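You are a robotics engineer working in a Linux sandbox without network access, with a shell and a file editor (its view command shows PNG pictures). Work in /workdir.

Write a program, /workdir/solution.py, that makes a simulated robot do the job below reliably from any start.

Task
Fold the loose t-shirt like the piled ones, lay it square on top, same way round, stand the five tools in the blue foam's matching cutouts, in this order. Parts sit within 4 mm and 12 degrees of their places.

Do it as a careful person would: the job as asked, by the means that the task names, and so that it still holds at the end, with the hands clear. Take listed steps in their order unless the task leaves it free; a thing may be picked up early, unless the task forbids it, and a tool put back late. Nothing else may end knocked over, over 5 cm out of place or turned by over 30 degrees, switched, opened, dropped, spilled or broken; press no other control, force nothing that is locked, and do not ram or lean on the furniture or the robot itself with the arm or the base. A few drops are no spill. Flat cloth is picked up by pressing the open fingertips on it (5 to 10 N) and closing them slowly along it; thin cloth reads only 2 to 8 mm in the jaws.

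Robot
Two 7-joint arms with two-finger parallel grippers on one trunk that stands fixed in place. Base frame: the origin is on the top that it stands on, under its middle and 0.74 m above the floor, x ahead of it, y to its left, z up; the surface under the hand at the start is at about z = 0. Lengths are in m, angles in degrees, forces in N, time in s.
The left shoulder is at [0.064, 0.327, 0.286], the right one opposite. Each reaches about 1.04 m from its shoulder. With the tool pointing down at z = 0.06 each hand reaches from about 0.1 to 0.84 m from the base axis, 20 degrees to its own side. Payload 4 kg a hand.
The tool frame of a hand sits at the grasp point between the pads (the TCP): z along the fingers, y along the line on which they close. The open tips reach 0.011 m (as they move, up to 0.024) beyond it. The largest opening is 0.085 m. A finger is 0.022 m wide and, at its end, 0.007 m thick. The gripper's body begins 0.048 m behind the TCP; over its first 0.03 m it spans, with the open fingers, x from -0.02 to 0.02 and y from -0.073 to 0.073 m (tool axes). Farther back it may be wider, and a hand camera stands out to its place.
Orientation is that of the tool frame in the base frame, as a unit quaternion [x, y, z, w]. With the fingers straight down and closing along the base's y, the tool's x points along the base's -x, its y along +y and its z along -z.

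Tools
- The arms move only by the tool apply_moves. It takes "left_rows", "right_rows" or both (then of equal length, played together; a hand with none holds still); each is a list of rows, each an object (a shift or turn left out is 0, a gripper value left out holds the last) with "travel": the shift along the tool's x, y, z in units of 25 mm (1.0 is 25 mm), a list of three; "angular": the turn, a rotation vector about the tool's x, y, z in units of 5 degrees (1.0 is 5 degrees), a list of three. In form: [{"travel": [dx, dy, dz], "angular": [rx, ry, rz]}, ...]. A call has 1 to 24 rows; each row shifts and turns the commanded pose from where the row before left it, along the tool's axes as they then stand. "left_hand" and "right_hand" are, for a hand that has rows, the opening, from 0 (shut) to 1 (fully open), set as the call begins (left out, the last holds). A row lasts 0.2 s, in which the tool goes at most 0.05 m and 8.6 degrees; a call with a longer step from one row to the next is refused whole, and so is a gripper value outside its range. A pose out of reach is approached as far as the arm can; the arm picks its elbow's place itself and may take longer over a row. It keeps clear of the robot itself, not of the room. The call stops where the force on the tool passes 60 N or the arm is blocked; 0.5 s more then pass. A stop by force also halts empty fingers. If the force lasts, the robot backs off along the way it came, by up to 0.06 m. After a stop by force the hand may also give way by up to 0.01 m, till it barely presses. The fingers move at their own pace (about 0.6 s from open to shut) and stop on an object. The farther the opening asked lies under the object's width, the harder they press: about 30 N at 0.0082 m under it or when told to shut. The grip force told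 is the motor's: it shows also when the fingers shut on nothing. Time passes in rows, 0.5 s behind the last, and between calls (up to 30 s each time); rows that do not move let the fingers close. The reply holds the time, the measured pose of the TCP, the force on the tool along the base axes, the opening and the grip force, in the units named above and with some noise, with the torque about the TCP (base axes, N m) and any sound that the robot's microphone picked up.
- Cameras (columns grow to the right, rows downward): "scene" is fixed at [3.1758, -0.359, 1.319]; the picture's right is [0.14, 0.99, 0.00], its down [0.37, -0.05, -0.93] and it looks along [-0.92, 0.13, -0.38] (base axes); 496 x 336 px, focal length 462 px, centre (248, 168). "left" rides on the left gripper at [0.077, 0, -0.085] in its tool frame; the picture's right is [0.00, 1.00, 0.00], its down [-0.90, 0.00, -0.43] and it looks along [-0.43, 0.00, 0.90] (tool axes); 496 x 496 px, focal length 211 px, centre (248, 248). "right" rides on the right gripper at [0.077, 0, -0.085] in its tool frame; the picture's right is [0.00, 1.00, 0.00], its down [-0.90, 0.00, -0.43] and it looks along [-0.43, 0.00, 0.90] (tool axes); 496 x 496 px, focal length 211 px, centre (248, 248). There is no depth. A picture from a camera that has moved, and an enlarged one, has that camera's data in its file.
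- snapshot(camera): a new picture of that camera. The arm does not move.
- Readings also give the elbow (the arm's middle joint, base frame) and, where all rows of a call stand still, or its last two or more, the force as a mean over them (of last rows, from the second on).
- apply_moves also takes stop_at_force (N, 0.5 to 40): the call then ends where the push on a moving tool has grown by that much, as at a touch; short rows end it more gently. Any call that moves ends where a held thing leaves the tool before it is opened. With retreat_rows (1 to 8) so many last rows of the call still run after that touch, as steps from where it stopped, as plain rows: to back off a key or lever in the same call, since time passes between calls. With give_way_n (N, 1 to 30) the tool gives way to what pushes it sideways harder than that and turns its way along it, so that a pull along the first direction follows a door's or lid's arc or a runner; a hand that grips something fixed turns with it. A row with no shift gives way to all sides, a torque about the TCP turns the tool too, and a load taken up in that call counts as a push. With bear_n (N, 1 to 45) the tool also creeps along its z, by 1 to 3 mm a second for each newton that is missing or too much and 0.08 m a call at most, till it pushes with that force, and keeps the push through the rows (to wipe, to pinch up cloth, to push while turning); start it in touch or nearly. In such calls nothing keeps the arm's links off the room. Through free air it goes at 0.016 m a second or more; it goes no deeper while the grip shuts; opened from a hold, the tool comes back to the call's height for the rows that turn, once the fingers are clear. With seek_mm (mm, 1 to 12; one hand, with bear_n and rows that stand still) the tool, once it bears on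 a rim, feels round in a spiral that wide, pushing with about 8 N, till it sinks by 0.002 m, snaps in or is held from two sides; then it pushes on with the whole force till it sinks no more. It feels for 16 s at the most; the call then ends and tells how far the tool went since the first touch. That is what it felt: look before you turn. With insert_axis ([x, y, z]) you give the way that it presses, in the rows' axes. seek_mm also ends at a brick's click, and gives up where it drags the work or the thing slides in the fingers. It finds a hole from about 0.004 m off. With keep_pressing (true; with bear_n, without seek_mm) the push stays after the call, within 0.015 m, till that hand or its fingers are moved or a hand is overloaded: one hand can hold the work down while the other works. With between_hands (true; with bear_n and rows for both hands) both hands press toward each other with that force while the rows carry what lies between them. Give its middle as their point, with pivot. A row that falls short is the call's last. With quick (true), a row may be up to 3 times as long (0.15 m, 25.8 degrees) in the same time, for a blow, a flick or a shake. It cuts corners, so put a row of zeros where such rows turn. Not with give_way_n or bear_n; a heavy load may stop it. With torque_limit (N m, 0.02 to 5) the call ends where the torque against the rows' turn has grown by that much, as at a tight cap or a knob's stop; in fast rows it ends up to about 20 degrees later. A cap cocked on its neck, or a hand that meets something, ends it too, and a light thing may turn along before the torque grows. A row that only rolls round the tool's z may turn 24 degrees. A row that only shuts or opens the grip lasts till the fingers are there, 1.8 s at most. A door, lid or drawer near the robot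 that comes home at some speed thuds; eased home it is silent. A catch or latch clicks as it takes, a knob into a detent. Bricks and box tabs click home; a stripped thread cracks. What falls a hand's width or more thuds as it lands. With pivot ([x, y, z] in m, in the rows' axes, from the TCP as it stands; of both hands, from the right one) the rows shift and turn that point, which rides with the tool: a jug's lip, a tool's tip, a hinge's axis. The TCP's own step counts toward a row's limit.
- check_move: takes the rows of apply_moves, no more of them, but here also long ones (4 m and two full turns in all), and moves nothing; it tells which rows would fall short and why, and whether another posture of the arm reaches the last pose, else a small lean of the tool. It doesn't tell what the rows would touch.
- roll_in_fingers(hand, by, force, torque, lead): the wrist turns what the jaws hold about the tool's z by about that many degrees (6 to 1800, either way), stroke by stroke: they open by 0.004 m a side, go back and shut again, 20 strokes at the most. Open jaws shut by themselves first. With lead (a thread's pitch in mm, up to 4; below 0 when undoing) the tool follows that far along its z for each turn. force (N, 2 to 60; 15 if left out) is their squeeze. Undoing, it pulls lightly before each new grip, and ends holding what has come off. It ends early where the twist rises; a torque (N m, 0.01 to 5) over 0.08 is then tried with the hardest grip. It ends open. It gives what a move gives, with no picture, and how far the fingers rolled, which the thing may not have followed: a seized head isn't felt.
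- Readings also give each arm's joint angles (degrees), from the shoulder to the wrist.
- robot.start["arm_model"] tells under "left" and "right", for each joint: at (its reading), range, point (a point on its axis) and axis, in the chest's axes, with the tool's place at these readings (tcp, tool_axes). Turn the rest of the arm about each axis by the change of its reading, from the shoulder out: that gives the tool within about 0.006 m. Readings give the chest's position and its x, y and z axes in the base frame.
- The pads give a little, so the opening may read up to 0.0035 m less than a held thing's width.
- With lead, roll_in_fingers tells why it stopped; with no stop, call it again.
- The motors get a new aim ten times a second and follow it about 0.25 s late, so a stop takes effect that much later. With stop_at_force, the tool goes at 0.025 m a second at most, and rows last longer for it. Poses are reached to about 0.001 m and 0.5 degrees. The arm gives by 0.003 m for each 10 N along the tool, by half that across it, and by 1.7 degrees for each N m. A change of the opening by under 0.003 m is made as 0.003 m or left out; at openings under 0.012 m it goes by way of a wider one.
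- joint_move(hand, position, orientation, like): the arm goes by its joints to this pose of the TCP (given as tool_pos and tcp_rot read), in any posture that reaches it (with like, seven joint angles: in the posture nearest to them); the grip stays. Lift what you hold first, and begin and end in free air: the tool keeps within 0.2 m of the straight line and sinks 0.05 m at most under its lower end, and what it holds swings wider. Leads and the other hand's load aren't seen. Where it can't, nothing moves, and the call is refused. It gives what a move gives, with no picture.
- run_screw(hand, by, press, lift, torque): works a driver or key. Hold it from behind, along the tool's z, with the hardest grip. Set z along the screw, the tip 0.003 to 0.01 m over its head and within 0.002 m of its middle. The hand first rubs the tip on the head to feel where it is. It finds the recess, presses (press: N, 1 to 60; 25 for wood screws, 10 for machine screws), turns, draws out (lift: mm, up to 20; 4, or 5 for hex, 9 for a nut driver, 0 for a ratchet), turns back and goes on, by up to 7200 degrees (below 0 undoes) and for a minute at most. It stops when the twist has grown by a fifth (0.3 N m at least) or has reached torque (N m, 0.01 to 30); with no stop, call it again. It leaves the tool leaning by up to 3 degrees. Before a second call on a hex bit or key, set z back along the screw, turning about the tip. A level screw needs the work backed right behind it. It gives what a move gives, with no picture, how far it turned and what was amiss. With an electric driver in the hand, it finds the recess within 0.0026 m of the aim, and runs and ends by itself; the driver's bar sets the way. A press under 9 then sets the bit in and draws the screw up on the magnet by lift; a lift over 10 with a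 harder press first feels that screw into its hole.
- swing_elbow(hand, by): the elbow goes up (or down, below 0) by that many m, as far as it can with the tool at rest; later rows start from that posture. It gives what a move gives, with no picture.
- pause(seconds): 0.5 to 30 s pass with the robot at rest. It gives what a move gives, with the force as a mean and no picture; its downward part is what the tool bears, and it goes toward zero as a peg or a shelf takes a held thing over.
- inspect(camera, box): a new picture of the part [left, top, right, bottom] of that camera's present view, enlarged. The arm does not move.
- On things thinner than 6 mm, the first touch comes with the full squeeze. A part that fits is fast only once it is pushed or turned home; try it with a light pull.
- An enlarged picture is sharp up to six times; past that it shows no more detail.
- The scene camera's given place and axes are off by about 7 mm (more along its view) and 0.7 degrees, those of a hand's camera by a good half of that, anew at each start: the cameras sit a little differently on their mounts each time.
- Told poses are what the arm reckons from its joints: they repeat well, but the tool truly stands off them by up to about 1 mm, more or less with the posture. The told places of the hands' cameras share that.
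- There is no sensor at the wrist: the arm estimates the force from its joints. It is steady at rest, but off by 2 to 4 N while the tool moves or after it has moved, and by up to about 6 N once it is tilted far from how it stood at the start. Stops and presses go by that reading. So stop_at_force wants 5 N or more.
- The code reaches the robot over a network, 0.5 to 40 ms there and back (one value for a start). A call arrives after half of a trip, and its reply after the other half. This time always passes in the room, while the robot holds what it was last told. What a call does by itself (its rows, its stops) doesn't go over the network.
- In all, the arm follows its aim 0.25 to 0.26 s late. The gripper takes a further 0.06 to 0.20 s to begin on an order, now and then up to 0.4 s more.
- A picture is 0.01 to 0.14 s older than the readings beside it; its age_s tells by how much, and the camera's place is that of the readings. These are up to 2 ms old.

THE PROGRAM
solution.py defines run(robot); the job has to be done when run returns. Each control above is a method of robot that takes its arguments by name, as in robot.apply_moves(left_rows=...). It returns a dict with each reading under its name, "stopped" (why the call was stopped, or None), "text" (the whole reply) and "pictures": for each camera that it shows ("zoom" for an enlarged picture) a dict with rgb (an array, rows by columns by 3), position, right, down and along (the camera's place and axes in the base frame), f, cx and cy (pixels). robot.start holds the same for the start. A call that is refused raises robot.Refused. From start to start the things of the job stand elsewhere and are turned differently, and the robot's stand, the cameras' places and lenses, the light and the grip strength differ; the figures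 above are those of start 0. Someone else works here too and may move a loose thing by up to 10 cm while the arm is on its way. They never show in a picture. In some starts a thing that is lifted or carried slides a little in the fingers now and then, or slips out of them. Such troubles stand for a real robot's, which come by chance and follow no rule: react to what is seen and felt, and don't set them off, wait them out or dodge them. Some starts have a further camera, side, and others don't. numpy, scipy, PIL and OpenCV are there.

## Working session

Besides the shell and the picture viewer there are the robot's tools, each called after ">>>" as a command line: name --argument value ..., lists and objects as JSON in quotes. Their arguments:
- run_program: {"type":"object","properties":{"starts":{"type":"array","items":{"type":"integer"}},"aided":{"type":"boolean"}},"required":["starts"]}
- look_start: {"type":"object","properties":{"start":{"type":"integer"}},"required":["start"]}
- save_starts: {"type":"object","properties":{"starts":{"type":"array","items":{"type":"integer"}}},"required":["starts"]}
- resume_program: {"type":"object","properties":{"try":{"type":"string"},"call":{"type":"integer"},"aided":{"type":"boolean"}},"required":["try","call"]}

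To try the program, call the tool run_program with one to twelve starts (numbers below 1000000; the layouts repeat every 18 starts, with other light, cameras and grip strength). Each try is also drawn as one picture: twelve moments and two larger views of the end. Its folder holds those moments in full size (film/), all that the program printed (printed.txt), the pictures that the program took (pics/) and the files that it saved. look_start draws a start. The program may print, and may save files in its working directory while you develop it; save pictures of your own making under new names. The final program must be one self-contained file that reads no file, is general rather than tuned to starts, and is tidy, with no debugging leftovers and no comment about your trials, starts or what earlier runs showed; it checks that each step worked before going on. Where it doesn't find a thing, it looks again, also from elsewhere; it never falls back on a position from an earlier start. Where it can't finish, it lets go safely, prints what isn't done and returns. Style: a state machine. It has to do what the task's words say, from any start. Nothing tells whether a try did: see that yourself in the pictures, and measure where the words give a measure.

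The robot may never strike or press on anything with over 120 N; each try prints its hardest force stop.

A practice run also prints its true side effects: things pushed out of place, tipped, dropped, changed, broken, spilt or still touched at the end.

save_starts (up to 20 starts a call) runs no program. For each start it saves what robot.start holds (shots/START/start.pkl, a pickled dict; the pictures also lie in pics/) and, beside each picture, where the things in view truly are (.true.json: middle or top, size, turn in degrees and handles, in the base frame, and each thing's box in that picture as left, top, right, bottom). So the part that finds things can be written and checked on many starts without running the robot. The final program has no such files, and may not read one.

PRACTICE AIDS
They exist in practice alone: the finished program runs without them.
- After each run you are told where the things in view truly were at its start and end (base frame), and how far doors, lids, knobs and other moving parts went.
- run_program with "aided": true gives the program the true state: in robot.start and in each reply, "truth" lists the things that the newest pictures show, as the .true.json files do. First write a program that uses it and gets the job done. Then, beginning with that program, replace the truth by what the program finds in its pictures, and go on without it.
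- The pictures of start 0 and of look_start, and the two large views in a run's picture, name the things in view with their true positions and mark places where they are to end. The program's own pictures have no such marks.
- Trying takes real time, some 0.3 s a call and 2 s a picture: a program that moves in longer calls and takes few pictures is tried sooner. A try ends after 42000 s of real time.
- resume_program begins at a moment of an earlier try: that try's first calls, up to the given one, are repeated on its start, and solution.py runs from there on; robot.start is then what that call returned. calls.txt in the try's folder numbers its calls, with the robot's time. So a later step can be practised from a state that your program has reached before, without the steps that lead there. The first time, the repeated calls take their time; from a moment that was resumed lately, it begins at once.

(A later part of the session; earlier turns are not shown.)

```bash
cd /workdir; cat fin/h_toolwork.py fin/i_fold.py
```

```text
# ---------------------------------------------------------------------------- handling tools

PARKING = {'left': [vec(0.555, 0.94), vec(0.555, 0.87), vec(0.5, 0.965)],
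           'right': [vec(0.53, -0.36), vec(0.42, -0.36), vec(0.32, -0.36), vec(0.27, -0.46 + 0.1)]}
PAD_TO_TIP, FINGER_PLAY, CARRY_CLEARANCE = 0.012, 0.014, 0.018


@dataclass
class Grasp:
    """How a hand holds a tool."""
    hand: str
    sighting: Sighting
    width: float        # between the pads
    pad: float          # height of the pads' middle over the tool's foot
    tilt: float         # lean of the fingers toward where the camera faces

    def pose(self, foot, facing, step=LONG_STEP):
        lean = self.tilt * heading(facing)
        return Pose(foot + Z * self.pad + PAD_TO_TIP * hand_axes(facing, lean)[:, 2], facing, lean, step)

    def foot(self, pose):
        return pose.tip - self.pose(vec(0, 0), pose.facing).tip

    def room(self, foot, facing, obstacles):
        """How far the open fingers stay from the obstacles."""
        pose, half = self.pose(foot, facing), (self.width + FINGER_PLAY) / 2
        fingers = np.vstack([block((-0.011, 0.011), (-half - 0.008, half + 0.008), (0,)),
                             block((-0.017, 0.017), (-half - 0.022, half + 0.022), (-0.04,))])
        points = pose.tip + fingers @ hand_axes(facing, pose.lean).T
        return min(np.maximum(shape.distance(points), points[:, 2] - top).min() for shape, top in obstacles)


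def route(hand, start, goal, radius, obstacles):
    """Close points along a low way between two places, each at the height of what has to be cleared there."""
    def heights(points):
        ramps = [top - 2 * np.maximum(shape.distance(points) - radius, 0) for shape, top in obstacles]
        return np.maximum(np.max(ramps, axis=0), 0)

    def ways(vias, count):
        share = np.linspace(0, 1, count)[:, None]
        vias = vias[:, None]
        return np.concatenate([start + share * (vias - start), vias + share * (goal - vias)], axis=1) * (1, 1, 0)

    vias = np.vstack([(start + goal) / 2, block(np.arange(0.22, 0.58, 0.035), np.arange(-0.36, 0.97, 0.035), (0,))])
    points = ways(vias, 40)
    reach = np.linalg.norm((points - SHOULDER[hand])[..., :2], axis=2)
    toll = 1 + 60 * heights(points) + 2000 * np.maximum(0.26 - reach, 0) + 300 * np.maximum(reach - 0.7, 0)
    best = np.argmin((np.linalg.norm(np.diff(points, axis=1), axis=2) * toll[:, 1:]).sum(axis=1))
    points = ways(vias[best:best + 1], 200)[0]
    points[:, 2] = heights(points)
    return points


class ToolWork:
    """Picking up, carrying and setting down the tools."""

    def __init__(self, scene):
        self.scene, self.rig = scene, scene.rig
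        self.grasp = None

    def best_facing(self, grasp, foot, yaw):
        """The facing that leaves the fingers most room, for a tool that has this yaw or is round."""
        obstacles, bearing = self.scene.obstacles(grasp.sighting.tool), azimuth(grasp.hand, foot)

        def merit(off):
            strain = arm_angles(grasp.hand, foot + 0.06 * Z, grasp.tilt * np.cos(np.radians(off)))[3]
            return min(grasp.room(foot, bearing + off, obstacles), 0.012) - 0.00003 * abs(off) - 0.002 * strain

        if grasp.sighting.footprint.corner:
            return bearing + max(range(-90, 91, 10), key=merit)
        return bearing + max((off for off in wrap(yaw - bearing + np.array([0, 180])) if abs(off) < 130), key=merit)

    def pick(self, sighting, tilt=0.0, facing=None):
        hand, foot, width = nearer_hand(sighting.centre), sighting.foot, sighting.footprint.width
        pad = sighting.tool.grip + PAD_TO_TIP if sighting.stands else max(0.019, sighting.height / 2)
        grasp = Grasp(hand, sighting, width, pad, tilt)
        facing = self.best_facing(grasp, foot, sighting.footprint.yaw) if facing is None else facing
        over = foot + Z * (sighting.height - pad + 0.025)
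        self.rig.move({hand: grasp.pose(at_height(foot, max(over[2], 0.1)), facing)}, {hand: grasp.pose(over, facing)},
                      fingers=width + FINGER_PLAY)
        touched = self.rig.move({hand: grasp.pose(foot, facing, 0.005)}, touch=8)
        if touched and grasp.foot(self.rig.pose(hand))[2] > foot[2] + 0.006:
            raise Setback(f'the fingers came down on something at the {sighting.tool.name}')
        self.rig.stay([hand], fingers=0)
        if not -0.011 < self.rig.gap(hand) - width < 0.004:
            raise Setback(f'the {sighting.tool.name} is not in the fingers')
        self.grasp = grasp

    def check_hold(self):
        if self.rig.gap(self.grasp.hand) < self.grasp.width - 0.012:
            raise Setback(f'the {self.grasp.sighting.tool.name} has slipped out')

    def carry(self, goal, facing):
        """Takes the held tool to just over the goal, as low as the things on the way allow."""
        grasp, start = self.grasp, self.rig.pose(self.grasp.hand)
        radius = max(np.hypot(grasp.sighting.footprint.length, grasp.width) / 2, grasp.width / 2 + 0.02) + 0.008
        points = route(grasp.hand, grasp.foot(start), goal, radius, self.scene.obstacles(grasp.sighting.tool))
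        points += Z * CARRY_CLEARANCE
        gone = np.append(0, np.cumsum(np.linalg.norm(np.diff(points, axis=0), axis=1)))
        shares = np.linspace(0, 1, int(gone[-1] / 0.022) + 2)
        feet = np.array([np.interp(shares * gone[-1], gone, column) for column in points.T]).T
        self.rig.move(*({grasp.hand: grasp.pose(foot, start.facing + share * (facing - start.facing), 0.025)}
                        for foot, share in zip(feet, shares)))
        self.check_hold()

    def feel_down(self, foot, facing, over):
        """Lowers the held tool from the height over till it touches; gives the height that its foot should have."""
        hand = self.grasp.hand
        self.rig.move({hand: self.grasp.pose(at_height(foot, over), facing, 0.025)})
        self.rig.move({hand: self.grasp.pose(at_height(foot, over), facing)},
                      {hand: self.grasp.pose(foot - 0.006 * Z, facing, 0.004)}, touch=6)
        self.check_hold()
        return self.grasp.foot(self.rig.pose(hand))[2]

    def release(self):
        """Opens the fingers a little and draws them off; notes where the tool should be now."""
        grasp, self.grasp = self.grasp, None
        pose, old = self.rig.pose(grasp.hand), grasp.sighting
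        axes = turn(Z * (pose.facing - old.footprint.yaw)) @ old.axes
        self.scene.sightings[old.tool.name] = Sighting(old.tool, at_height(grasp.foot(pose), old.height / 2), axes)
        self.rig.stay([grasp.hand], fingers=max(self.rig.gap(grasp.hand), grasp.width - 0.007) + FINGER_PLAY)
        back = pose.tip - 0.055 * hand_axes(pose.facing, pose.lean)[:, 2]
        self.rig.move({grasp.hand: replace(pose, tip=back)}, {grasp.hand: Pose(at_height(back, SAFE_HEIGHT))})

    def set_down(self, place, facing):
        self.carry(place, facing)
        self.feel_down(place, facing, CARRY_CLEARANCE)
        self.release()

    def free_place(self, hand, tool, reaches, lane=(0.0,)):
        """The place at one of these reaches with most room, also at the distances lane outward from it."""
        bearings, obstacles = np.arange(-60, 61, 5), self.scene.obstacles(tool)
        places = [at_height(SHOULDER[hand], 0) + reach * heading(bearing) for reach in reaches for bearing in bearings]

        def merit(place):
            points = place + np.outer(lane, heading(azimuth(hand, place)))
            room = min(shape.distance(points).min() for shape, _ in obstacles)
            return min(room, 0.1) - 0.05 * apart(place, self.rig.tip(hand))

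        return max((place for place in places if inside(place, TABLE, 0.06) and nearer_hand(place) == hand), key=merit)

    def put_aside(self):
        """Gets rid of a held tool, or notes where it has slipped out."""
        grasp = self.grasp
        try:
            self.check_hold()
            place = self.free_place(grasp.hand, grasp.sighting.tool, (0.4, 0.45, 0.5, 0.55))
            self.set_down(place, azimuth(grasp.hand, place))
        finally:
            if self.grasp:
                self.release()

    def upright(self, tool):
        """Locates the tool; if it has fallen over, tips it up by quarter turns in a free place."""
        for _ in range(6):
            sighting = self.scene.locate(tool)
            if sighting.stands and sighting.foot[2] != FOAM_TOP:
                return sighting
            hand, yaw = nearer_hand(sighting.centre), sighting.footprint.yaw
            place = self.free_place(hand, tool, (0.54,), np.arange(-0.16, 0.11, 0.02))
            bearing = azimuth(hand, place)
            if not sighting.stands and apart(sighting.centre, place) < 0.03 and abs(wrap(yaw - bearing)) < 25:
                self.tip_up(sighting, handy(hand, place, yaw, 360))
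                continue
            self.pick(sighting, self.tilt_for(hand, sighting.centre))
            self.set_down(place, handy(hand, place, self.rig.pose(hand).facing + bearing - yaw, 360))
        raise Setback(f'the {tool.name} does not come to stand')

    def tip_up(self, sighting, facing):
        """Turns the end of the tool that points away from the arm upward."""
        self.pick(sighting, -30, facing)
        grasp, half = self.grasp, sighting.footprint.length / 2
        high = np.hypot(half, sighting.height / 2) + CARRY_CLEARANCE
        self.rig.move(*({grasp.hand: replace(grasp, pad=high, tilt=tilt).pose(sighting.foot, facing, 0.02)}
                        for tilt in np.linspace(-30, 60, 14)))
        raised = turn(90 * np.cross(heading(facing), Z)) @ sighting.axes
        self.grasp = replace(grasp, sighting=replace(sighting, axes=raised), pad=max(half, 0.019), tilt=60)
        self.feel_down(sighting.foot, facing, high - self.grasp.pad)
        self.release()

    @staticmethod
    def tilt_for(hand, *places):
        return max(0.0, *(least_tilt(hand, at_height(place, 0.06)) for place in places))

    def is_parked(self, tool):
        sighting = self.scene.sightings.get(tool.name)
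        return sighting and any(apart(sighting.centre, place) < 0.012 for place in PARKING[nearer_hand(sighting.centre)])

    def park(self, tool):
        """Stands the tool at the table's edge, out of the shirt's way."""
        sighting = self.upright(tool)
        hand, obstacles = nearer_hand(sighting.centre), self.scene.obstacles(tool)

        def room(place):
            ends = place + np.outer((-0.5, 0, 0.5), X * (tool.size[0] - tool.size[1]))
            return min(0.022, min(shape.distance(ends).min() for shape, _ in obstacles) - tool.size[1] / 2)

        place = max(PARKING[hand], key=room)
        if room(place) < 0.012:
            raise Setback(f'there is no room to park the {tool.name}')
        self.pick(sighting, self.tilt_for(hand, sighting.centre, place))
        self.set_down(place, azimuth(hand, place) if self.grasp.tilt else 0)
        if not self.scene.locate(tool).stands:
            self.upright(tool)

    def is_in_place(self, tool, cutout):
        sighting = self.scene.locate(tool)
        askew = 0 if tool.round else wrap(sighting.footprint.yaw - cutout.yaw, 180)
        return sighting.stands and apart(sighting.centre, cutout.centre) < 0.004 and abs(askew) < 10

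    def insert(self, tool):
        """Stands the tool in its cutout. It is let go only on the cutout's floor, which is felt for if need be."""
        hand = nearer_hand(self.upright(tool).centre)
        cutout = self.scene.look_at_foam(hand).cutouts.get(tool.name)
        if not cutout:
            raise Setback(f'the cutout for the {tool.name} is not in view')
        sighting = self.upright(tool)
        if nearer_hand(sighting.centre) != hand:
            raise Setback(f'the {tool.name} has moved')
        self.pick(sighting, self.tilt_for(hand, sighting.centre))
        facing = self.best_facing(self.grasp, at_height(cutout.centre, FOAM_FLOOR), cutout.yaw)
        self.carry(cutout.centre, facing)
        touches = []
        for along, across in ((0, 0), (2.2, 0), (-2.2, 0), (0, 2), (0, -2), (4.4, 0), (-4.4, 0), (6.6, 0), (-6.6, 0)):
            foot = at_height(cutout.centre + turn(Z * facing) @ vec(along, across) / 1000, FOAM_FLOOR)
            touches.append((self.feel_down(foot, facing, FOAM_TOP + CARRY_CLEARANCE), foot))
            (lowest, best), highest = min(touches, key=lambda touch: touch[0]), max(touch[0] for touch in touches)
            if lowest < FOAM_TOP - 0.004 or highest - lowest > 0.009:
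                break
            self.rig.move({hand: self.grasp.pose(at_height(foot, FOAM_TOP + CARRY_CLEARANCE), facing, 0.02)})
        else:
            raise Setback(f'the {tool.name} does not go into its cutout')
        if best is not foot:
            self.rig.move({hand: self.grasp.pose(at_height(foot, FOAM_TOP + CARRY_CLEARANCE), facing, 0.02)})
            self.feel_down(best, facing, FOAM_TOP + CARRY_CLEARANCE)
        self.release()
        if not self.is_in_place(tool, cutout):
            raise Setback(f'the {tool.name} does not stand in its cutout')


# ----------------------------------------------------------------------------------- folding

SHIRT_LENGTH = 0.654        # from the hem to the collar's tips, less what the fold takes
HEM_GRIP_WIDTH, SHOULDER_GRIP_WIDTH = 0.429, 0.37
HALF_FOLD_LENGTH = 0.364
SIDE_LINE = 0.117           # from the shirt's middle to the line by which it is hung for the side folds
FOLD_GRIP, FOLD_STRETCH, FAR_LEAN = 0.018, 0.003, 0
LOST_GAP, WEAK_SQUEEZE = 0.0012, 12

# Ways of the fingertips in the drapes. SPREAD: (x, z, share of the sag that a bunched corner is given).
SPREAD_UP = [(0.38, 0.49, 0.7), (0.275, 0.705, 1)]
SPREAD_DOWN = [(0.285, 0.675, 1), (0.485, 0.55, 1), (0.605, 0.37, 1), (0.5, 0.25, 1), (0.6, 0.13, 0.7), (0.54, 0.05, 0)]
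HALVE_UP = [(0.31, 0.4), (0.235, 0.635)]
HALVE_DOWN = [(0.255, 0.59), (0.465, 0.485), (0.605, 0.285), (0.42, 0.125)]
PILE_DOWN = [(-0.1, 0.555), (0.163, 0.32), (-0.115, 0.054)]     # (across the pile, z)


def pair(middle, across, width, z, facings, step=LONG_STEP):
    """Poses of both hands on a level line; the left one lies toward the heading across."""
    return {hand: Pose(at_height(middle + SIDE[hand] * width / 2 * heading(across), z), facing, step=step)
            for hand, facing in zip(HANDS, facings)}


class Folding:
    """The three drapes that fold the shirt."""

    def __init__(self, scene):
        self.scene, self.rig = scene, scene.rig
        self.holds = False
        self.hem_depth = None       # how far under the collar's tips the hem of the halved shirt lies

    def pinch(self, places, facings, opening, force):
        """Takes up the cloth at a place for each hand; gives the middle between the grips, and their distance."""
        def poses(z, step):
            return {hand: Pose(at_height(places[hand], z), facing, step=step) for hand, facing in zip(HANDS, facings)}

        goals = poses(0.16, LONG_STEP)
        for hand in sorted(HANDS, key=lambda h: -apart(goals[h].tip, self.rig.tip(OTHER[h]))):
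            self.rig.travel(hand, goals[hand])
        low = 0.008 + fingertip_reach(opening) - TCP_TO_TIP
        self.rig.move(poses(0.06, LONG_STEP), poses(low, 0.025), fingers=opening)
        if any(self.scene.shirt.has_moved(self.rig.view(hand), places[hand]) for hand in HANDS):
            raise Setback('the shirt has moved')
        self.rig.stay(HANDS, rows=5, bear_n=force)
        self.rig.stay(HANDS, fingers=0, bear_n=force)
        for _ in range(3):
            weak = [hand for hand in HANDS if self.rig.squeeze(hand) < WEAK_SQUEEZE]
            if weak:
                self.rig.stay(weak, fingers=0.0125)
                self.rig.stay(weak, fingers=0)
        self.holds = True
        self.check_hold()
        tips = [self.rig.tip(hand) for hand in HANDS]
        return at_height(np.mean(tips, axis=0), 0), apart(*tips)

    def check_hold(self):
        if min(self.rig.gap(hand) for hand in HANDS) < LOST_GAP:
            raise Setback('the shirt is not in both hands')

    def drape(self, *legs, settle=0):
        self.rig.move(*legs, settle=settle)
        self.check_hold()

    def let_go(self, opening=0.04):
        self.rig.stay(HANDS, fingers=opening)
        self.holds = False
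        self.rig.move({hand: Pose(self.rig.tip(hand) + 0.12 * Z) for hand in HANDS})

    def put_down(self):
        """Lowers whatever of the shirt is held onto the table."""
        tips = {hand: self.rig.tip(hand) for hand in HANDS}
        middle, height = np.mean(list(tips.values()), axis=0), min(tip[2] for tip in tips.values())
        if height > 0.1:
            shift = vec(0.45, 0.05) - middle if height > 0.2 else 0 * Z
            with suppress(Setback):
                self.rig.move({hand: Pose(at_height(tip + shift, 0.06), step=0.035) for hand, tip in tips.items()})
        self.let_go()

    def spread(self):
        """Hangs the shirt by its hem and lays its shoulders down flat, with the rest in pleats behind them."""
        shirt = self.scene.look_at_shirt(vec(0.44, 0.26))
        corners, yaw = shirt.hem_corners()
        if not 0.3 < apart(*corners.values()) < 0.48 or abs(yaw) > 35:
            raise Setback('the hem is not in view')
        sag = {hand: 0.055 * (shirt.roughness(corners[hand]) > 0.19) for hand in HANDS}
        places = {hand: corners[hand] - turn(Z * yaw) @ vec(0.02, 0.012 * SIDE[hand]) for hand in HANDS}
        middle, width = self.pinch(places, (yaw, yaw), 0.042, 7)

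        def legs(way, step):
            return [{hand: Pose(vec(x, 0.01 + SIDE[hand] * HEM_GRIP_WIDTH / 2, z - share * sag[hand]), 0, step=step)
                     for hand in HANDS} for x, z, share in way]

        self.drape(pair(middle, yaw + 90, width + 0.015, 0.06, (yaw, yaw)))
        self.drape(pair(vec(0.48, 0.11), 90, 0.41, 0.28, (0, 0)), *legs(SPREAD_UP, LONG_STEP), settle=2)
        self.drape(*legs(SPREAD_DOWN, 0.04))
        self.let_go(WIDE_OPEN)

    def halve(self):
        """Hangs the shirt by its shoulders, lays its lower half down and the upper half back over it."""
        collar, yaw = self.scene.look_at_shirt(vec(0.4, 0.0)).collar()
        depth = neckline(SHOULDER_GRIP_WIDTH / 2) + 0.02
        places = {hand: collar + turn(Z * yaw) @ vec(depth, SIDE[hand] * SHOULDER_GRIP_WIDTH / 2) for hand in HANDS}
        middle, width = self.pinch(places, (yaw - 180, yaw + 180), 0.042, 7)
        facings, y = (-180, 180), -0.015
        self.drape(pair(middle + 0.02 * X, yaw + 90, width, 0.15, facings),
                   *(pair(vec(x, y), 90, width, z, facings) for x, z in HALVE_UP), settle=2)
        self.drape(*(pair(vec(x, y), 90, width, z, facings, 0.042) for x, z in HALVE_DOWN))
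        lower = Cloth([self.rig.view(hand) for hand in HANDS], vec(0.35, y), 0.003)
        left, right = (lower.span(vec(0, y + side * SIDE_LINE), 2 * X)[0] * 2 for side in (1, -1))
        skew = np.clip(np.degrees((right - left) / (2 * SIDE_LINE)), -3.5, 3.5)
        tips = (left + right) / 2 - (2 * HALF_FOLD_LENGTH - SHIRT_LENGTH)
        end = np.clip(tips + depth - 0.007, 0.255, 0.33)
        self.drape(pair(vec(end, y), 90 + skew, width, 0.012, facings, 0.04))
        self.let_go()
        collar, yaw, _ = self.look_at_half()
        self.hem_depth = (vec(right, y - SIDE_LINE) - collar) @ heading(yaw)

    def look_at_half(self):
        """The halved shirt's collar, the heading from there to its stripe, and its length."""
        shirt = self.scene.look_at_shirt(vec(0.4, -0.015))
        collar, stripes = shirt.collar()[0], shirt.stripes()
        if not stripes:
            raise Setback('the halved shirt does not lie flat')
        yaw = angle_of(stripes[0].centre - collar)
        return collar, yaw, shirt.span(collar, heading(yaw))[1]

    def lay_on_pile(self):
        """Hangs the halved shirt by a line beside its middle and drapes it on the pile, sides underneath."""
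        collar, yaw, length = self.look_at_half()
        line = collar - SIDE_LINE * heading(yaw + 90)
        shoulder, fold = self.scene.shirt.span(line, heading(yaw))
        near, far = max(shoulder + 0.018, self.hem_depth + 0.014), fold - FOLD_GRIP
        places = {'left': line + near * heading(yaw), 'right': line + far * heading(yaw)}
        pile = self.scene.pile
        middle, width = self.pinch(places, (yaw, yaw + 175), 0.06, 10)
        target = pile.centre + ((near + far - length) / 2 + 0.004) * heading(pile.yaw)

        def line_at(place, turned, z, step=0.045):
            return pair(place, turned + 180, width + FOLD_STRETCH, z, (turned, turned + 175), step)

        def over_pile(across, z):
            return line_at(target + across * heading(pile.yaw + 90), pile.yaw, z, 0.04)

        self.drape(line_at(middle, yaw, 0.1), line_at(middle + 0.04 * Y, -45, 0.27),
                   line_at(vec(0.36, 0.04), pile.yaw, 0.45), line_at(vec(0.3, 0.17), pile.yaw, 0.59))
        self.drape(over_pile(-0.13, 0.59), settle=2)
        self.drape(*(over_pile(across, z) for across, z in PILE_DOWN))
        self.scene.shirt, self.scene.pile_top = None, 0.09
        self.let_go(0.034)
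        self.rig.move({'right': Pose(vec(0.42, 0.1, 0.25), 60)}, {'right': ASIDE['right']})

    def check(self):
        """Whether the folded shirt lies square on the pile, by its outline and its stripe."""
        pile = self.scene.pile
        packet = Cloth([self.scene.look('left', pile.centre, 0.34, 0)], pile.centre, 0.055)
        beyond = (abs(pile.local(packet.outline)).max(axis=0) - (FOLDED_LENGTH / 2, FOLDED_WIDTH / 2)).max()
        stripes = packet.stripes()
        if beyond > 0.025 or not stripes or abs(pile.local(stripes[0].centre) - (STRIPE_ON_PILE, 0)).max() > 0.025:
            raise Setback('the shirt does not lie square on the pile')
```

```bash
cd /workdir; cat fin/j_job.py dev/wrap.py dev/x1.py dev/mk2.py
```

```text
# ----------------------------------------------------------------------------- state machine

class Job:
    """Each state is a method that begins by looking and raises Setback if it did not work; then it is tried again."""

    # state: (tries, next state, next state once the tries are used up, what is then left undone)
    STATES = {
        'calibrate': (3, 'survey', 'retire', 'the whole job'),
        'survey': (2, 'park_tools', 'retire', 'the whole job'),
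        'park_tools': (8, 'clear_foam', 'stand_tools', 'folding the shirt'),
        'clear_foam': (3, 'spread', 'return_foam', 'folding the shirt'),
        'spread': (4, 'halve', 'return_foam', 'folding the shirt'),
        'halve': (3, 'fetch_pile', 'return_foam', 'folding the shirt'),
        'fetch_pile': (3, 'lay_on_pile', 'return_pile', 'laying the shirt on the pile'),
        'lay_on_pile': (3, 'check_fold', 'return_pile', 'laying the shirt on the pile'),
        'check_fold': (1, 'return_pile', 'return_pile', 'laying the shirt square'),
        'return_pile': (3, 'return_foam', 'return_foam', 'putting the pile back'),
        'return_foam': (3, 'stand_tools', 'stand_tools', 'putting the foam back'),
        'stand_tools': (10, 'retire', 'retire', 'standing all tools in the foam'),
        'retire': (2, None, None, 'drawing the hands back'),
    }

    def __init__(self, robot):
        self.rig = Rig(robot)
        self.scene = Scene(self.rig)
        self.tools, self.folding = ToolWork(self.scene), Folding(self.scene)
        self.foam_home = self.pile_home = None
        self.loose = list(TOOLS)

    def run(self):
        state, failures, undone = 'calibrate', 0, []
        while state:
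            tries, after_success, after_failure, task = self.STATES[state]
            try:
                getattr(self, state)()
                state, failures = after_success, 0
            except Setback as setback:
                print(f'{state}: {setback}')
                self.let_go()
                failures += 1
                if failures == tries:
                    undone.append(task)
                    state, failures = after_failure, 0
        print('Not done: ' + '; '.join(undone) if undone else 'Done.')

    def let_go(self):
        """Puts down what the hands hold, and lifts them clear."""
        with suppress(Setback):
            if self.tools.grasp:
                self.tools.put_aside()
            if self.folding.holds:
                self.folding.put_down()
        for hand in HANDS:
            with suppress(Setback):
                if self.rig.tip(hand)[2] < SAFE_HEIGHT - 0.015:
                    self.rig.stay([hand], fingers=self.rig.gap(hand) + 0.008)
                    self.rig.rise([hand])

    def calibrate(self):
        for hand in HANDS:
            self.rig.travel(hand, ASIDE[hand])
            self.rig.view(hand)
        for hand in HANDS:
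            self.scene.calibrate(hand)

    def survey(self):
        self.scene.look_at_foam('right')
        self.scene.survey_tools()
        self.scene.look_at_pile()
        self.scene.look_at_shirt(vec(0.44, 0.26))

    def park_tools(self):
        def order(tool):
            sighting = self.scene.sightings.get(tool.name)
            return (0, sighting.centre[1]) if sighting and sighting.centre[1] < 0.15 else (1, -TOOLS.index(tool))

        for tool in sorted(TOOLS, key=order):
            if not self.tools.is_parked(tool):
                self.tools.park(tool)

    def slide_foam(self, goal, slack):
        def look():
            outline = self.scene.look_at_foam('right').outline
            outline.yaw = goal.yaw + wrap(outline.yaw - goal.yaw, 180)
            return outline

        slide(self.scene, FOAM, look, goal, slack, TABLE)

    def clear_foam(self):
        self.foam_home = self.foam_home or replace(self.scene.look_at_foam('right').outline)
        self.slide_foam(replace(self.foam_home, centre=vec(0.115, -0.115), yaw=90), (0.005, 0.015, 5))

    def spread(self):
        self.folding.spread()

    def halve(self):
        self.folding.halve()

    def fetch_pile(self):
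        """Slides the pile beside the shirt, turned so that both hands reach along its side."""
        self.pile_home = self.pile_home or replace(self.scene.look_at_pile())
        edge = min(self.scene.shirt.outline[:, 1].max(), 0.28)
        goal = replace(self.pile_home, centre=vec(0.425, max(0.47, edge + 0.21)), yaw=-87)
        slide(self.scene, PILE, self.scene.look_at_pile, goal, (0.012, 0.01, 4), (-0.06, 0.65, edge, 1.03))

    def lay_on_pile(self):
        self.folding.lay_on_pile()

    def check_fold(self):
        self.folding.check()

    def return_pile(self):
        if self.pile_home:
            slide(self.scene, PILE, self.scene.look_at_pile, self.pile_home, (0.014, 0.014, 6), (-0.08, 0.65, 0.1, 1.03))

    def return_foam(self):
        if self.foam_home:
            self.slide_foam(self.foam_home, (0.01, 0.01, 5))

    def stand_tools(self):
        while self.loose:
            self.loose.append(self.loose.pop(0))
            self.tools.insert(self.loose[-1])
            self.loose.pop()

    def retire(self):
        for hand in HANDS:
            self.rig.withdraw(hand)


def run(robot):
    Job(robot).run()


# ===== development wrapper
import json as _json, pickle as _pickle, time as _time, traceback as _tb
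np.set_printoptions(precision=4, suppress=True, linewidth=200)
_T0 = _time.time(); D = {'n': 0, 'truth': {}, 'state': '', 'k': 0}
def log(*a): print(*a, file=open('log.txt', 'a'), flush=True)
_call = Rig.call
def _logged_call(self, control, **a):
    D['n'] += 1
    r = _call(self, control, **a)
    D['fresh'] = r.get('truth') or []
    folded = sorted([t for t in D['fresh'] if t['name'].startswith('folded')], key=lambda t: -t['centre'][2])
    if folded: D['slabs'] = folded
    for t in D['fresh']: D['truth'][t['name']] = t
    if control not in ('snapshot', 'inspect'):
        hs = [h for h in HANDS if h + '_rows' in a or a.get('hand') == h]
        log(f"[{D['n']}] {control[:5]} t={r['t']} real={_time.time()-_T0:.0f}", {k: v for k, v in a.items() if k in ('bear_n', 'stop_at_force')} or '',
            *[f"| {h[0]} {self.tip(h)} f{self.pose(h).facing:.0f} g{self.gap(h)*1000:.1f} F{r[h+'_contact_force']} gf{self.squeeze(h)} q{np.round(r[h+'_joint angles']).astype(int)}" for h in hs], r['stopped'] or '')
        if 'short' in r['text'] or 'thud' in r['text']: log('   TEXT', [l for l in r['text'].split('\n') if 'short' in l or 'thud' in l])
    elif a['camera'] in HANDS:
        p = r['pictures'].get('zoom') or r['pictures'][a['camera']]; h = a['camera']; D['last'] = (p, h)
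        name = f"v{D['n']:03d}{h[0]}"
        _json.dump({'truth': D['fresh'], 'pos': self.frame(h)[0].tolist(), 'rot': self.frame(h)[1].tolist(), 'gap': self.gap(h), 'mount': self.mount[h].tolist(), 'tint': np.array(self.tint.get(h, Z)).tolist(), 'state': D['state'], 'cam': {k: np.array(v).tolist() for k, v in p.items() if k != 'rgb'}}, open(name + '.json', 'w'))
        cv2.imwrite(name + '.png', np.asarray(p['rgb'])[..., ::-1])
    return r
Rig.call = _logged_call
def watch(rig, name, c=(.4, .25, .15), r=.6):
    p = rig.robot.start['pictures']['scene']
    if not 1 < p['position'][0] < 4: return
    d = np.array(c) - p['position']; z = d @ p['along']; u = (p['cx'] + p['f'] * (d @ p['right']) / z, p['cy'] + p['f'] * (d @ p['down']) / z)
    k = p['f'] * r / np.linalg.norm(d); H, W = p['rgb'].shape[:2]
    q = rig.call('inspect', camera='scene', box=[int(v) for v in (max(0, u[0]-k), max(0, u[1]-k*.68), min(W, u[0]+k), min(H, u[1]+k*.68))])['pictures']['zoom']
    cv2.imwrite(name + '.png', np.asarray(q['rgb'])[..., ::-1])
def spy(cls, name, after):
    f = getattr(cls, name)
    def g(self, *a, **k):
        r = f(self, *a, **k)
        try: after(self, r, *a)
        except Exception: log('spy failed', name, _tb.format_exc())
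        return r
    setattr(cls, name, g)
def _true(name): return ([t for t in D['fresh'] if name in t['name']] or [None])[0]
def _spot(self, r, tool, view, place, radius):
    t = _true(tool.name)
    if r or radius < .1: log('   spot', tool.name, f"v{D['n']:03d}", r and (r.centre, 'q', round(r.quality, 2), 'stands' if r.stands else r.axes[2]), t and ('err', r and ((r.centre - t['centre']) * 1000).round(1), r and round(wrap(r.footprint.yaw - t['yaw'], 180), 1), 'tilt', t.get('tilt')))
spy(Scene, 'spot', _spot)
spy(Scene, 'calibrate', lambda s, r, h: log('   mount', h, s.rig.mount[h]))
spy(Scene, 'look_at_foam', lambda s, r, h: log('   foam', r.outline.centre, round(r.outline.yaw, 1), {n: c.centre[:2] for n, c in r.cutouts.items()}, _true('foam') and (_true('foam')['centre'], _true('foam')['yaw'])))
spy(Scene, 'look_at_pile', lambda s, r: log('   pile', f"v{D['n']:03d}", r.centre, round(r.yaw, 1), round(r.length, 3), round(r.width, 3), [(t['centre'], t['yaw']) for t in D.get('slabs', [])]))
spy(Scene, 'look_at_shirt', lambda s, r, p: log('   SHIRT', f"v{D['n']:03d}", {k: v for k, v in D['truth'].get('crew t-shirt', {}).items() if k not in ('box', 'name')}))
spy(Pusher, 'make', lambda s, r, rig, p: log('   PUSH', np.round([p.place.real, p.place.imag, p.yaw, p.course, p.bend, p.length], 3), 'expected', s.patch.centre, round(s.patch.yaw, 1)))
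spy(ToolWork, 'feel_down', lambda s, r, *a: log('   touch', round(r, 4)))
spy(Cloth, 'collar', lambda s, r: log('   collar', r))
spy(Folding, 'look_at_half', lambda s, r: log('   half', r, 'hem', s.hem_depth))
def _state(name):
    f = getattr(Job, name)
    def g(self):
        D['state'] = name; log('STATE', name, 'call', D['n'])
        if name in SKIP: return
        try: f(self)
        except Setback as e: log('SETBACK', name, e); raise
        finally:
            if name in AFTER: AFTER[name](self)
    setattr(Job, name, g)
SKIP, AFTER = set(), {}
for _n in Job.STATES: _state(_n)
def variant(key): pass
def run(robot):
    key = KEYS.get(tuple(np.round(robot.start['left_tool_pos'], 3))); log('START', key); variant(key)
    job = Job(robot); D['job'] = job
    try: job.run()
    except Exception: log(_tb.format_exc()); print('CRASH', _tb.format_exc()[-200:])
SKIP.update(['spread','halve','lay_on_pile','check_fold','fetch_pile','return_pile'])
import sys,pickle,glob,numpy as np
src=''.join(open(f).read() for f in sorted(glob.glob('/workdir/fin/?_*.py')))
if len(sys.argv)>1:
    K={}
    for f in glob.glob('/workdir/shots/*/start.pkl'):
        d=pickle.load(open(f,'rb')); K[tuple(float(x) for x in np.round(d['left_tool_pos'],3))]=int(f.split('/')[-2])
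    src+=''.join(open('/workdir/dev/'+f).read()+'\n' for f in sys.argv[1:])+'KEYS='+repr(K)+'\n'
open('/workdir/solution.py','w').write(src); compile(src,'s','exec')
```

```bash
cd /workdir; python3 dev/mk2.py wrap.py x1.py; cat dev/fake.py | head -60; ls runs | tail -20; python3 - <<'E'
import ast,sys,builtins
src=open('/workdir/solution.py').read()
t=ast.parse(src)
defined=set(dir(builtins))
for n in ast.walk(t):
    if isinstance(n,(ast.FunctionDef,ast.ClassDef)): defined.add(n.name)
    elif isinstance(n,ast.Name) and isinstance(n.ctx,ast.Store): defined.add(n.id)
    elif isinstance(n,ast.arg): defined.add(n.arg)
    elif isinstance(n,ast.alias): defined.add((n.asname or n.name).split('.')[0])
    elif isinstance(n,ast.ExceptHandler) and n.name: defined.add(n.name)
print({n.id for n in ast.walk(t) if isinstance(n,ast.Name)}-defined)
E
```

```text
"""kinematic stand-in for dry runs: min-norm IK, prints joint-limit and clearance problems"""
import sys,pickle,json,glob,numpy as np,importlib.util,os
from scipy.spatial.transform import Rotation as Rot
sys.path.insert(0,'/workdir/dev')
import lib0
def segd(a,b,c,d):
    s=np.linspace(0,1,12)[:,None]; P=a+(b-a)*s; Q=c+(d-c)*s
    return np.linalg.norm(P[:,None]-Q[None],axis=2).min()
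class Fake:
    class Refused(Exception): pass
    def __init__(s,n):
        s.start=pickle.load(open(f'/workdir/shots/{n}/start.pkl','rb')); T={}
        for f in glob.glob(f'/workdir/shots/{n}/pics/*.true.json'):
            for t in json.load(open(f))['things']: T[t['name']]=t
        s.truth=list(T.values()); s.start['truth']=s.truth
        s.arm={h:lib0.Arm(m) for h,m in s.start['arm_model'].items()}; s.q={h:np.array(s.start[h+'_joint angles']) for h in s.arm}
        s.p={h:s.arm[h].fk(s.q[h])[:2] for h in s.arm}; s.t=0; s.g={'left':.085,'right':.085}; s.n=0
    def rep(s,**k):
        s.n+=1; r={'t':round(s.t,1),'stopped':None,'text':'t:','truth':s.truth,'pictures':{**s.start['pictures'],'zoom':s.start['pictures']['left']}}
        for h in s.arm:
            r.update({h+'_tool_pos':s.p[h][0].tolist(),h+'_tcp_rot':Rot.from_matrix(s.p[h][1]).as_quat().tolist(),h+'_contact_force':[0,0,0],h+'_ft_torque':[0,0,0],h+'_finger_gap':s.g[h],h+'_gripper_force':0,h+'_joint angles':s.q[h].tolist()})
        return r
    def snapshot(s,**k): return s.rep()
    inspect=pause=snapshot
    def joint_move(s,hand,position,orientation,like=None):
        R=Rot.from_quat(orientation).as_matrix(); s.q[hand],e=s.arm[hand].ik(np.array(position),R,like); s.p[hand]=(np.array(position),R); s.t+=6; return s.rep()
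    def caps(s,h):
        c,R,P,X=s.arm[h].fk(s.q[h]); z=R[:,2]; x=R[:,0]; y=R[:,1]
        return {'col':(P[1]*[1,1,0],P[1],.048),'up':(P[1],P[3],.048),'fore':(P[3],P[5],.045),'wr':(P[5],c-.13*z,.045),'body':(c-.075*z-.035*y,c-.075*z+.035*y,.035),'fing':(c-.05*z,c+.015*z,.015),'cam':(c+.07*x-.11*z-.035*y,c+.07*x-.11*z+.035*y,.022)}
    def apply_moves(s,**k):
        n=max(len(k.get(h+'_rows') or []) for h in s.arm); assert n<=24; msg={}
        for i in range(n):
            for h in s.arm:
                if k.get(h+'_rows'):
                    r=k[h+'_rows'][i]; tr=np.array(r.get('travel',[0,0,0]))*.025; an=np.array(r.get('angular',[0,0,0]))*5
                    lim=3 if k.get('quick') else 1
                    assert np.linalg.norm(tr)<=.05*lim and np.linalg.norm(an)<=8.6*lim,(tr,an)
                    if k.get('stop_at_force') and i>3: continue
                    p,R=s.p[h]; s.p[h]=(p+R@tr,R@Rot.from_rotvec(an,degrees=True).as_matrix())
                    q0=s.q[h].copy(); q0[2]*=.9
                    s.q[h],e=s.arm[h].ik(*s.p[h],q0,False)
                    if e>.002: msg[h+' ik']=(round(e,3),s.p[h][0].round(2),s.q[h].round())
                    if abs(s.q[h]-q0).max()>25: msg[h+' jump']=(s.p[h][0].round(2),q0.round(),s.q[h].round())
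            C={h:s.caps(h) for h in s.arm}; mast=(np.array([-.03,0,0]),np.array([-.06,0,.85]),.03)
            pairs=[(a+'L-'+c+'R',C['left'][a],C['right'][c]) for a in C['left'] for c in C['right']]+[(a+h[0]+'-mast',C[h][a],mast) for h in C for a in C[h]]+[(a+h[0]+'-own',C[h][a],C[h][o]) for h in C for a in('wr','body','cam') for o in ('col','up')]
            for nm,a,c in pairs:
                d=segd(a[0],a[1],c[0],c[1])-a[2]-c[2]
                if d<.03 and d<msg.get(nm,1): msg[nm]=round(d,3)
        for h in s.arm:
            if k.get(h+'_hand') is not None: s.g[h]=max(.004,.085*k[h+'_hand'])
        s.t+=.2*n+.5
        if msg: print('   !!',s.n+1,msg)
        return s.rep()
if __name__=='__main__':
    os.makedirs('/tmp/dry',exist_ok=True); os.chdir('/tmp/dry')
    sp=importlib.util.spec_from_file_location('sol','/workdir/solution.py'); m=importlib.util.module_from_spec(sp); sp.loader.exec_module(m)
    for n in sys.argv[1:]:
        f=Fake(int(n))
        if hasattr(m,'dry'): m.dry(f)
        m.run(f)
012_start0
012_start1
012_start13
012_start14
012_start187
012_start3
012_start4
012_start43
012_start7
012_start9
013_start0
013_start1
013_start13
013_start14
013_start187
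013_start3
013_start4
013_start43
013_start7
013_start9
set()
```

>>> run_program --starts '[0,1,2,3]' --aided true

```text
start 0: the program ran to its end; ended at 767 s after 515 calls; force stops 0; side effects: none; picture: runs/014_start0/film.png
truly, at the start (base frame, m): crew t-shirt middle [0.321, 0.264, 0.014], its own corners (two of the hem, then the upper outer ends) [[0.545, 0.089, 0.002], [0.534, 0.462, 0.002], [0.201, 0.527, 0.009], [0.228, 0.046, 0.002]], the middle of its top edge [0.18, 0.267, 0.002], 43% lying open; earplug jar middle [0.512, -0.211, 0.029], turned -73.0 degrees; pocket tape middle [0.372, -0.279, 0.017], turned -153.0 degrees; pocket level middle [0.533, 0.0, 0.017], turned -116.0 degrees; lockout padlock middle [0.523, 0.572, 0.038], turned -47.0 degrees; penlight middle [0.568, 0.453, 0.036], turned -56.0 degrees; tool foam middle [0.31, -0.105, 0.011], turned 90.0 degrees
truly, at the end (base frame, m): crew t-shirt middle [0.321, 0.264, 0.014], its own corners (two of the hem, then the upper outer ends) [[0.545, 0.089, 0.002], [0.534, 0.462, 0.002], [0.201, 0.527, 0.009], [0.228, 0.046, 0.002]], the middle of its top edge [0.18, 0.267, 0.002], 43% lying open; earplug jar middle [0.343, -0.046, 0.029], turned -31.0 degrees; pocket tape middle [0.085, -0.064, 0.025], turned -90.0 degrees; pocket level middle [0.162, -0.075, 0.025], turned -90.0 degrees; lockout padlock middle [0.164, -0.171, 0.046], turned -90.0 degrees; penlight middle [0.127, -0.123, 0.044], turned -83.0 degrees; folded crew t-shirt middle [0.273, 0.726, 0.029], turned 94.0 degrees; folded crew t-shirt middle [0.269, 0.729, 0.009], turned 92.0 degrees
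return_foam: a hand fell short of its way
return_foam: a hand fell short of its way
return_foam: a hand fell short of its way
stand_tools: a hand fell short of its way
stand_tools: a hand fell short of its way
stand_tools: a hand fell short of its way
stand_tools: a hand fell short of its way
stand_tools: a hand fell short of its way
stand_tools: a hand fell short of its way
stand_tools: a hand fell short of its way
stand_tools: a hand fell short of its way
stand_tools: a hand fell short of its way
stand_tools: a hand fell short of its way
Not done: putting the foam back; standing all tools in the foam

start 1: the program ran to its end; ended at 163 s after 134 calls; force stops 0; side effects: none; picture: runs/014_start1/film.png
truly, at the start (base frame, m): crew t-shirt middle [0.29, 0.254, 0.014], its own corners (two of the hem, then the upper outer ends) [[0.511, 0.074, 0.002], [0.508, 0.447, 0.002], [0.176, 0.519, 0.009], [0.19, 0.04, 0.002]], the middle of its top edge [0.15, 0.26, 0.002], 43% lying open; earplug jar middle [0.517, 0.015, 0.029], turned 106.0 degrees; pocket tape middle [0.437, -0.173, 0.017], turned -29.0 degrees; pocket level middle [0.53, -0.127, 0.017], turned 63.0 degrees; lockout padlock middle [0.52, 0.694, 0.038], turned 84.0 degrees; penlight middle [0.449, 0.565, 0.036], turned -87.0 degrees; tool foam middle [0.31, -0.105, 0.011], turned 90.0 degrees; folded crew t-shirt middle [0.184, 0.75, 0.029], turned 107.0 degrees; folded crew t-shirt middle [0.18, 0.757, 0.009], turned 105.0 degrees
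truly, at the end (base frame, m): crew t-shirt middle [0.29, 0.254, 0.014], its own corners (two of the hem, then the upper outer ends) [[0.511, 0.074, 0.002], [0.508, 0.447, 0.002], [0.176, 0.519, 0.009], [0.19, 0.04, 0.002]], the middle of its top edge [0.15, 0.26, 0.002], 43% lying open; earplug jar middle [0.517, 0.015, 0.029], turned 106.0 degrees; pocket tape middle [0.437, -0.173, 0.017], turned -29.0 degrees; pocket level middle [0.53, -0.127, 0.017], turned 63.0 degrees; lockout padlock middle [0.52, 0.694, 0.038], turned 84.0 degrees; penlight middle [0.449, 0.565, 0.036], turned -87.0 degrees; folded crew t-shirt middle [0.184, 0.75, 0.029], turned 107.0 degrees; folded crew t-shirt middle [0.18, 0.757, 0.009], turned 105.0 degrees; tool foam middle [0.31, -0.105, 0.011], turned 90.0 degrees
calibrate: too few cutouts seen
calibrate: too few cutouts seen
calibrate: too few cutouts seen
Not done: the whole job

start 2: the program ran to its end; ended at 665 s after 457 calls; force stops 0; side effects: none; picture: runs/014_start2/film.png
truly, at the start (base frame, m): crew t-shirt middle [0.338, 0.243, 0.014], its own corners (two of the hem, then the upper outer ends) [[0.576, 0.086, 0.002], [0.536, 0.457, 0.002], [0.199, 0.496, 0.009], [0.261, 0.02, 0.002]], the middle of its top edge [0.198, 0.236, 0.002], 42% lying open; earplug jar middle [0.432, 0.041, 0.029], turned -61.0 degrees; pocket tape middle [0.505, -0.123, 0.017], turned -89.0 degrees; pocket level middle [0.526, -0.241, 0.017], turned 159.0 degrees; lockout padlock middle [0.531, 0.742, 0.038], turned 140.0 degrees; penlight middle [0.559, 0.681, 0.036], turned -115.0 degrees; tool foam middle [0.31, -0.105, 0.011], turned 90.0 degrees
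truly, at the end (base frame, m): crew t-shirt middle [0.338, 0.243, 0.014], its own corners (two of the hem, then the upper outer ends) [[0.576, 0.086, 0.002], [0.536, 0.457, 0.002], [0.199, 0.496, 0.009], [0.261, 0.02, 0.002]], the middle of its top edge [0.198, 0.236, 0.002], 42% lying open; earplug jar middle [0.366, -0.074, 0.029], turned -125.0 degrees; pocket tape middle [0.114, -0.074, 0.025], turned -85.0 degrees; pocket level middle [0.195, -0.077, 0.025], turned -84.0 degrees; lockout padlock middle [0.203, -0.171, 0.046], turned 95.0 degrees; penlight middle [0.137, -0.123, 0.034], turned -97.0 degrees; folded crew t-shirt middle [0.283, 0.768, 0.029], turned 89.0 degrees; folded crew t-shirt middle [0.277, 0.778, 0.009], turned 86.0 degrees
return_foam: a hand fell short of its way
return_foam: a hand fell short of its way
return_foam: a hand fell short of its way
stand_tools: a hand fell short of its way
stand_tools: the penlight does not stand in its cutout
stand_tools: a hand fell short of its way
stand_tools: the fingers came down on something at the penlight
stand_tools: a hand fell short of its way
stand_tools: the fingers came down on something at the penlight
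stand_tools: a hand fell short of its way
stand_tools: the fingers came down on something at the penlight
stand_tools: a hand fell short of its way
stand_tools: the fingers came down on something at the penlight
Not done: putting the foam back; standing all tools in the foam

start 3: the program ran to its end; ended at 950 s after 811 calls; force stops 0; side effects: ck torch on the floor; picture: runs/014_start3/film.png
truly, at the start (base frame, m): crew t-shirt middle [0.305, 0.265, 0.014], its own corners (two of the hem, then the upper outer ends) [[0.529, 0.09, 0.002], [0.519, 0.462, 0.002], [0.186, 0.528, 0.009], [0.21, 0.049, 0.002]], the middle of its top edge [0.165, 0.269, 0.002], 43% lying open; earplug jar middle [0.505, -0.003, 0.029], turned -124.0 degrees; pocket tape middle [0.441, -0.139, 0.017], turned -144.0 degrees; pocket level middle [0.491, -0.251, 0.017], turned -78.0 degrees; lockout padlock middle [0.526, 0.75, 0.038], turned 37.0 degrees; penlight middle [0.553, 0.56, 0.036], turned -159.0 degrees; tool foam middle [0.31, -0.105, 0.011], turned 90.0 degrees; folded crew t-shirt middle [0.252, 0.723, 0.029], turned 97.0 degrees; folded crew t-shirt middle [0.248, 0.724, 0.009], turned 94.0 degrees
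truly, at the end (base frame, m): crew t-shirt middle [0.305, 0.265, 0.014], its own corners (two of the hem, then the upper outer ends) [[0.529, 0.09, 0.002], [0.519, 0.462, 0.002], [0.186, 0.528, 0.009], [0.21, 0.049, 0.002]], the middle of its top edge [0.165, 0.269, 0.002], 43% lying open; earplug jar middle [0.276, -0.161, 0.037], turned -119.0 degrees; pocket tape middle [0.279, -0.061, 0.025], turned -90.0 degrees; pocket level middle [0.356, -0.069, 0.025], turned 90.0 degrees; lockout padlock middle [0.356, -0.165, 0.046], turned -91.0 degrees; penlight middle [0.461, 0.625, -0.726], turned -68.0 degrees; folded crew t-shirt middle [0.252, 0.723, 0.029], turned 97.0 degrees; folded crew t-shirt middle [0.248, 0.724, 0.009], turned 94.0 degrees; tool foam middle [0.31, -0.105, 0.011], turned 90.0 degrees
park_tools: the jar is not in the fingers
park_tools: the penlight is not in view
park_tools: the penlight is not in view
park_tools: the penlight is not in view
park_tools: the penlight is not in view
park_tools: the penlight is not in view
park_tools: the penlight is not in view
park_tools: the penlight is not in view
stand_tools: the penlight is not in view
stand_tools: the penlight is not in view
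stand_tools: the penlight is not in view
stand_tools: the penlight is not in view
stand_tools: the penlight is not in view
stand_tools: the penlight is not in view
stand_tools: the penlight is not in view
stand_tools: the penlight is not in view
stand_tools: the penlight is not in view
stand_tools: the penlight is not in view
Not done: folding the shirt; standing all tools in the foam
```

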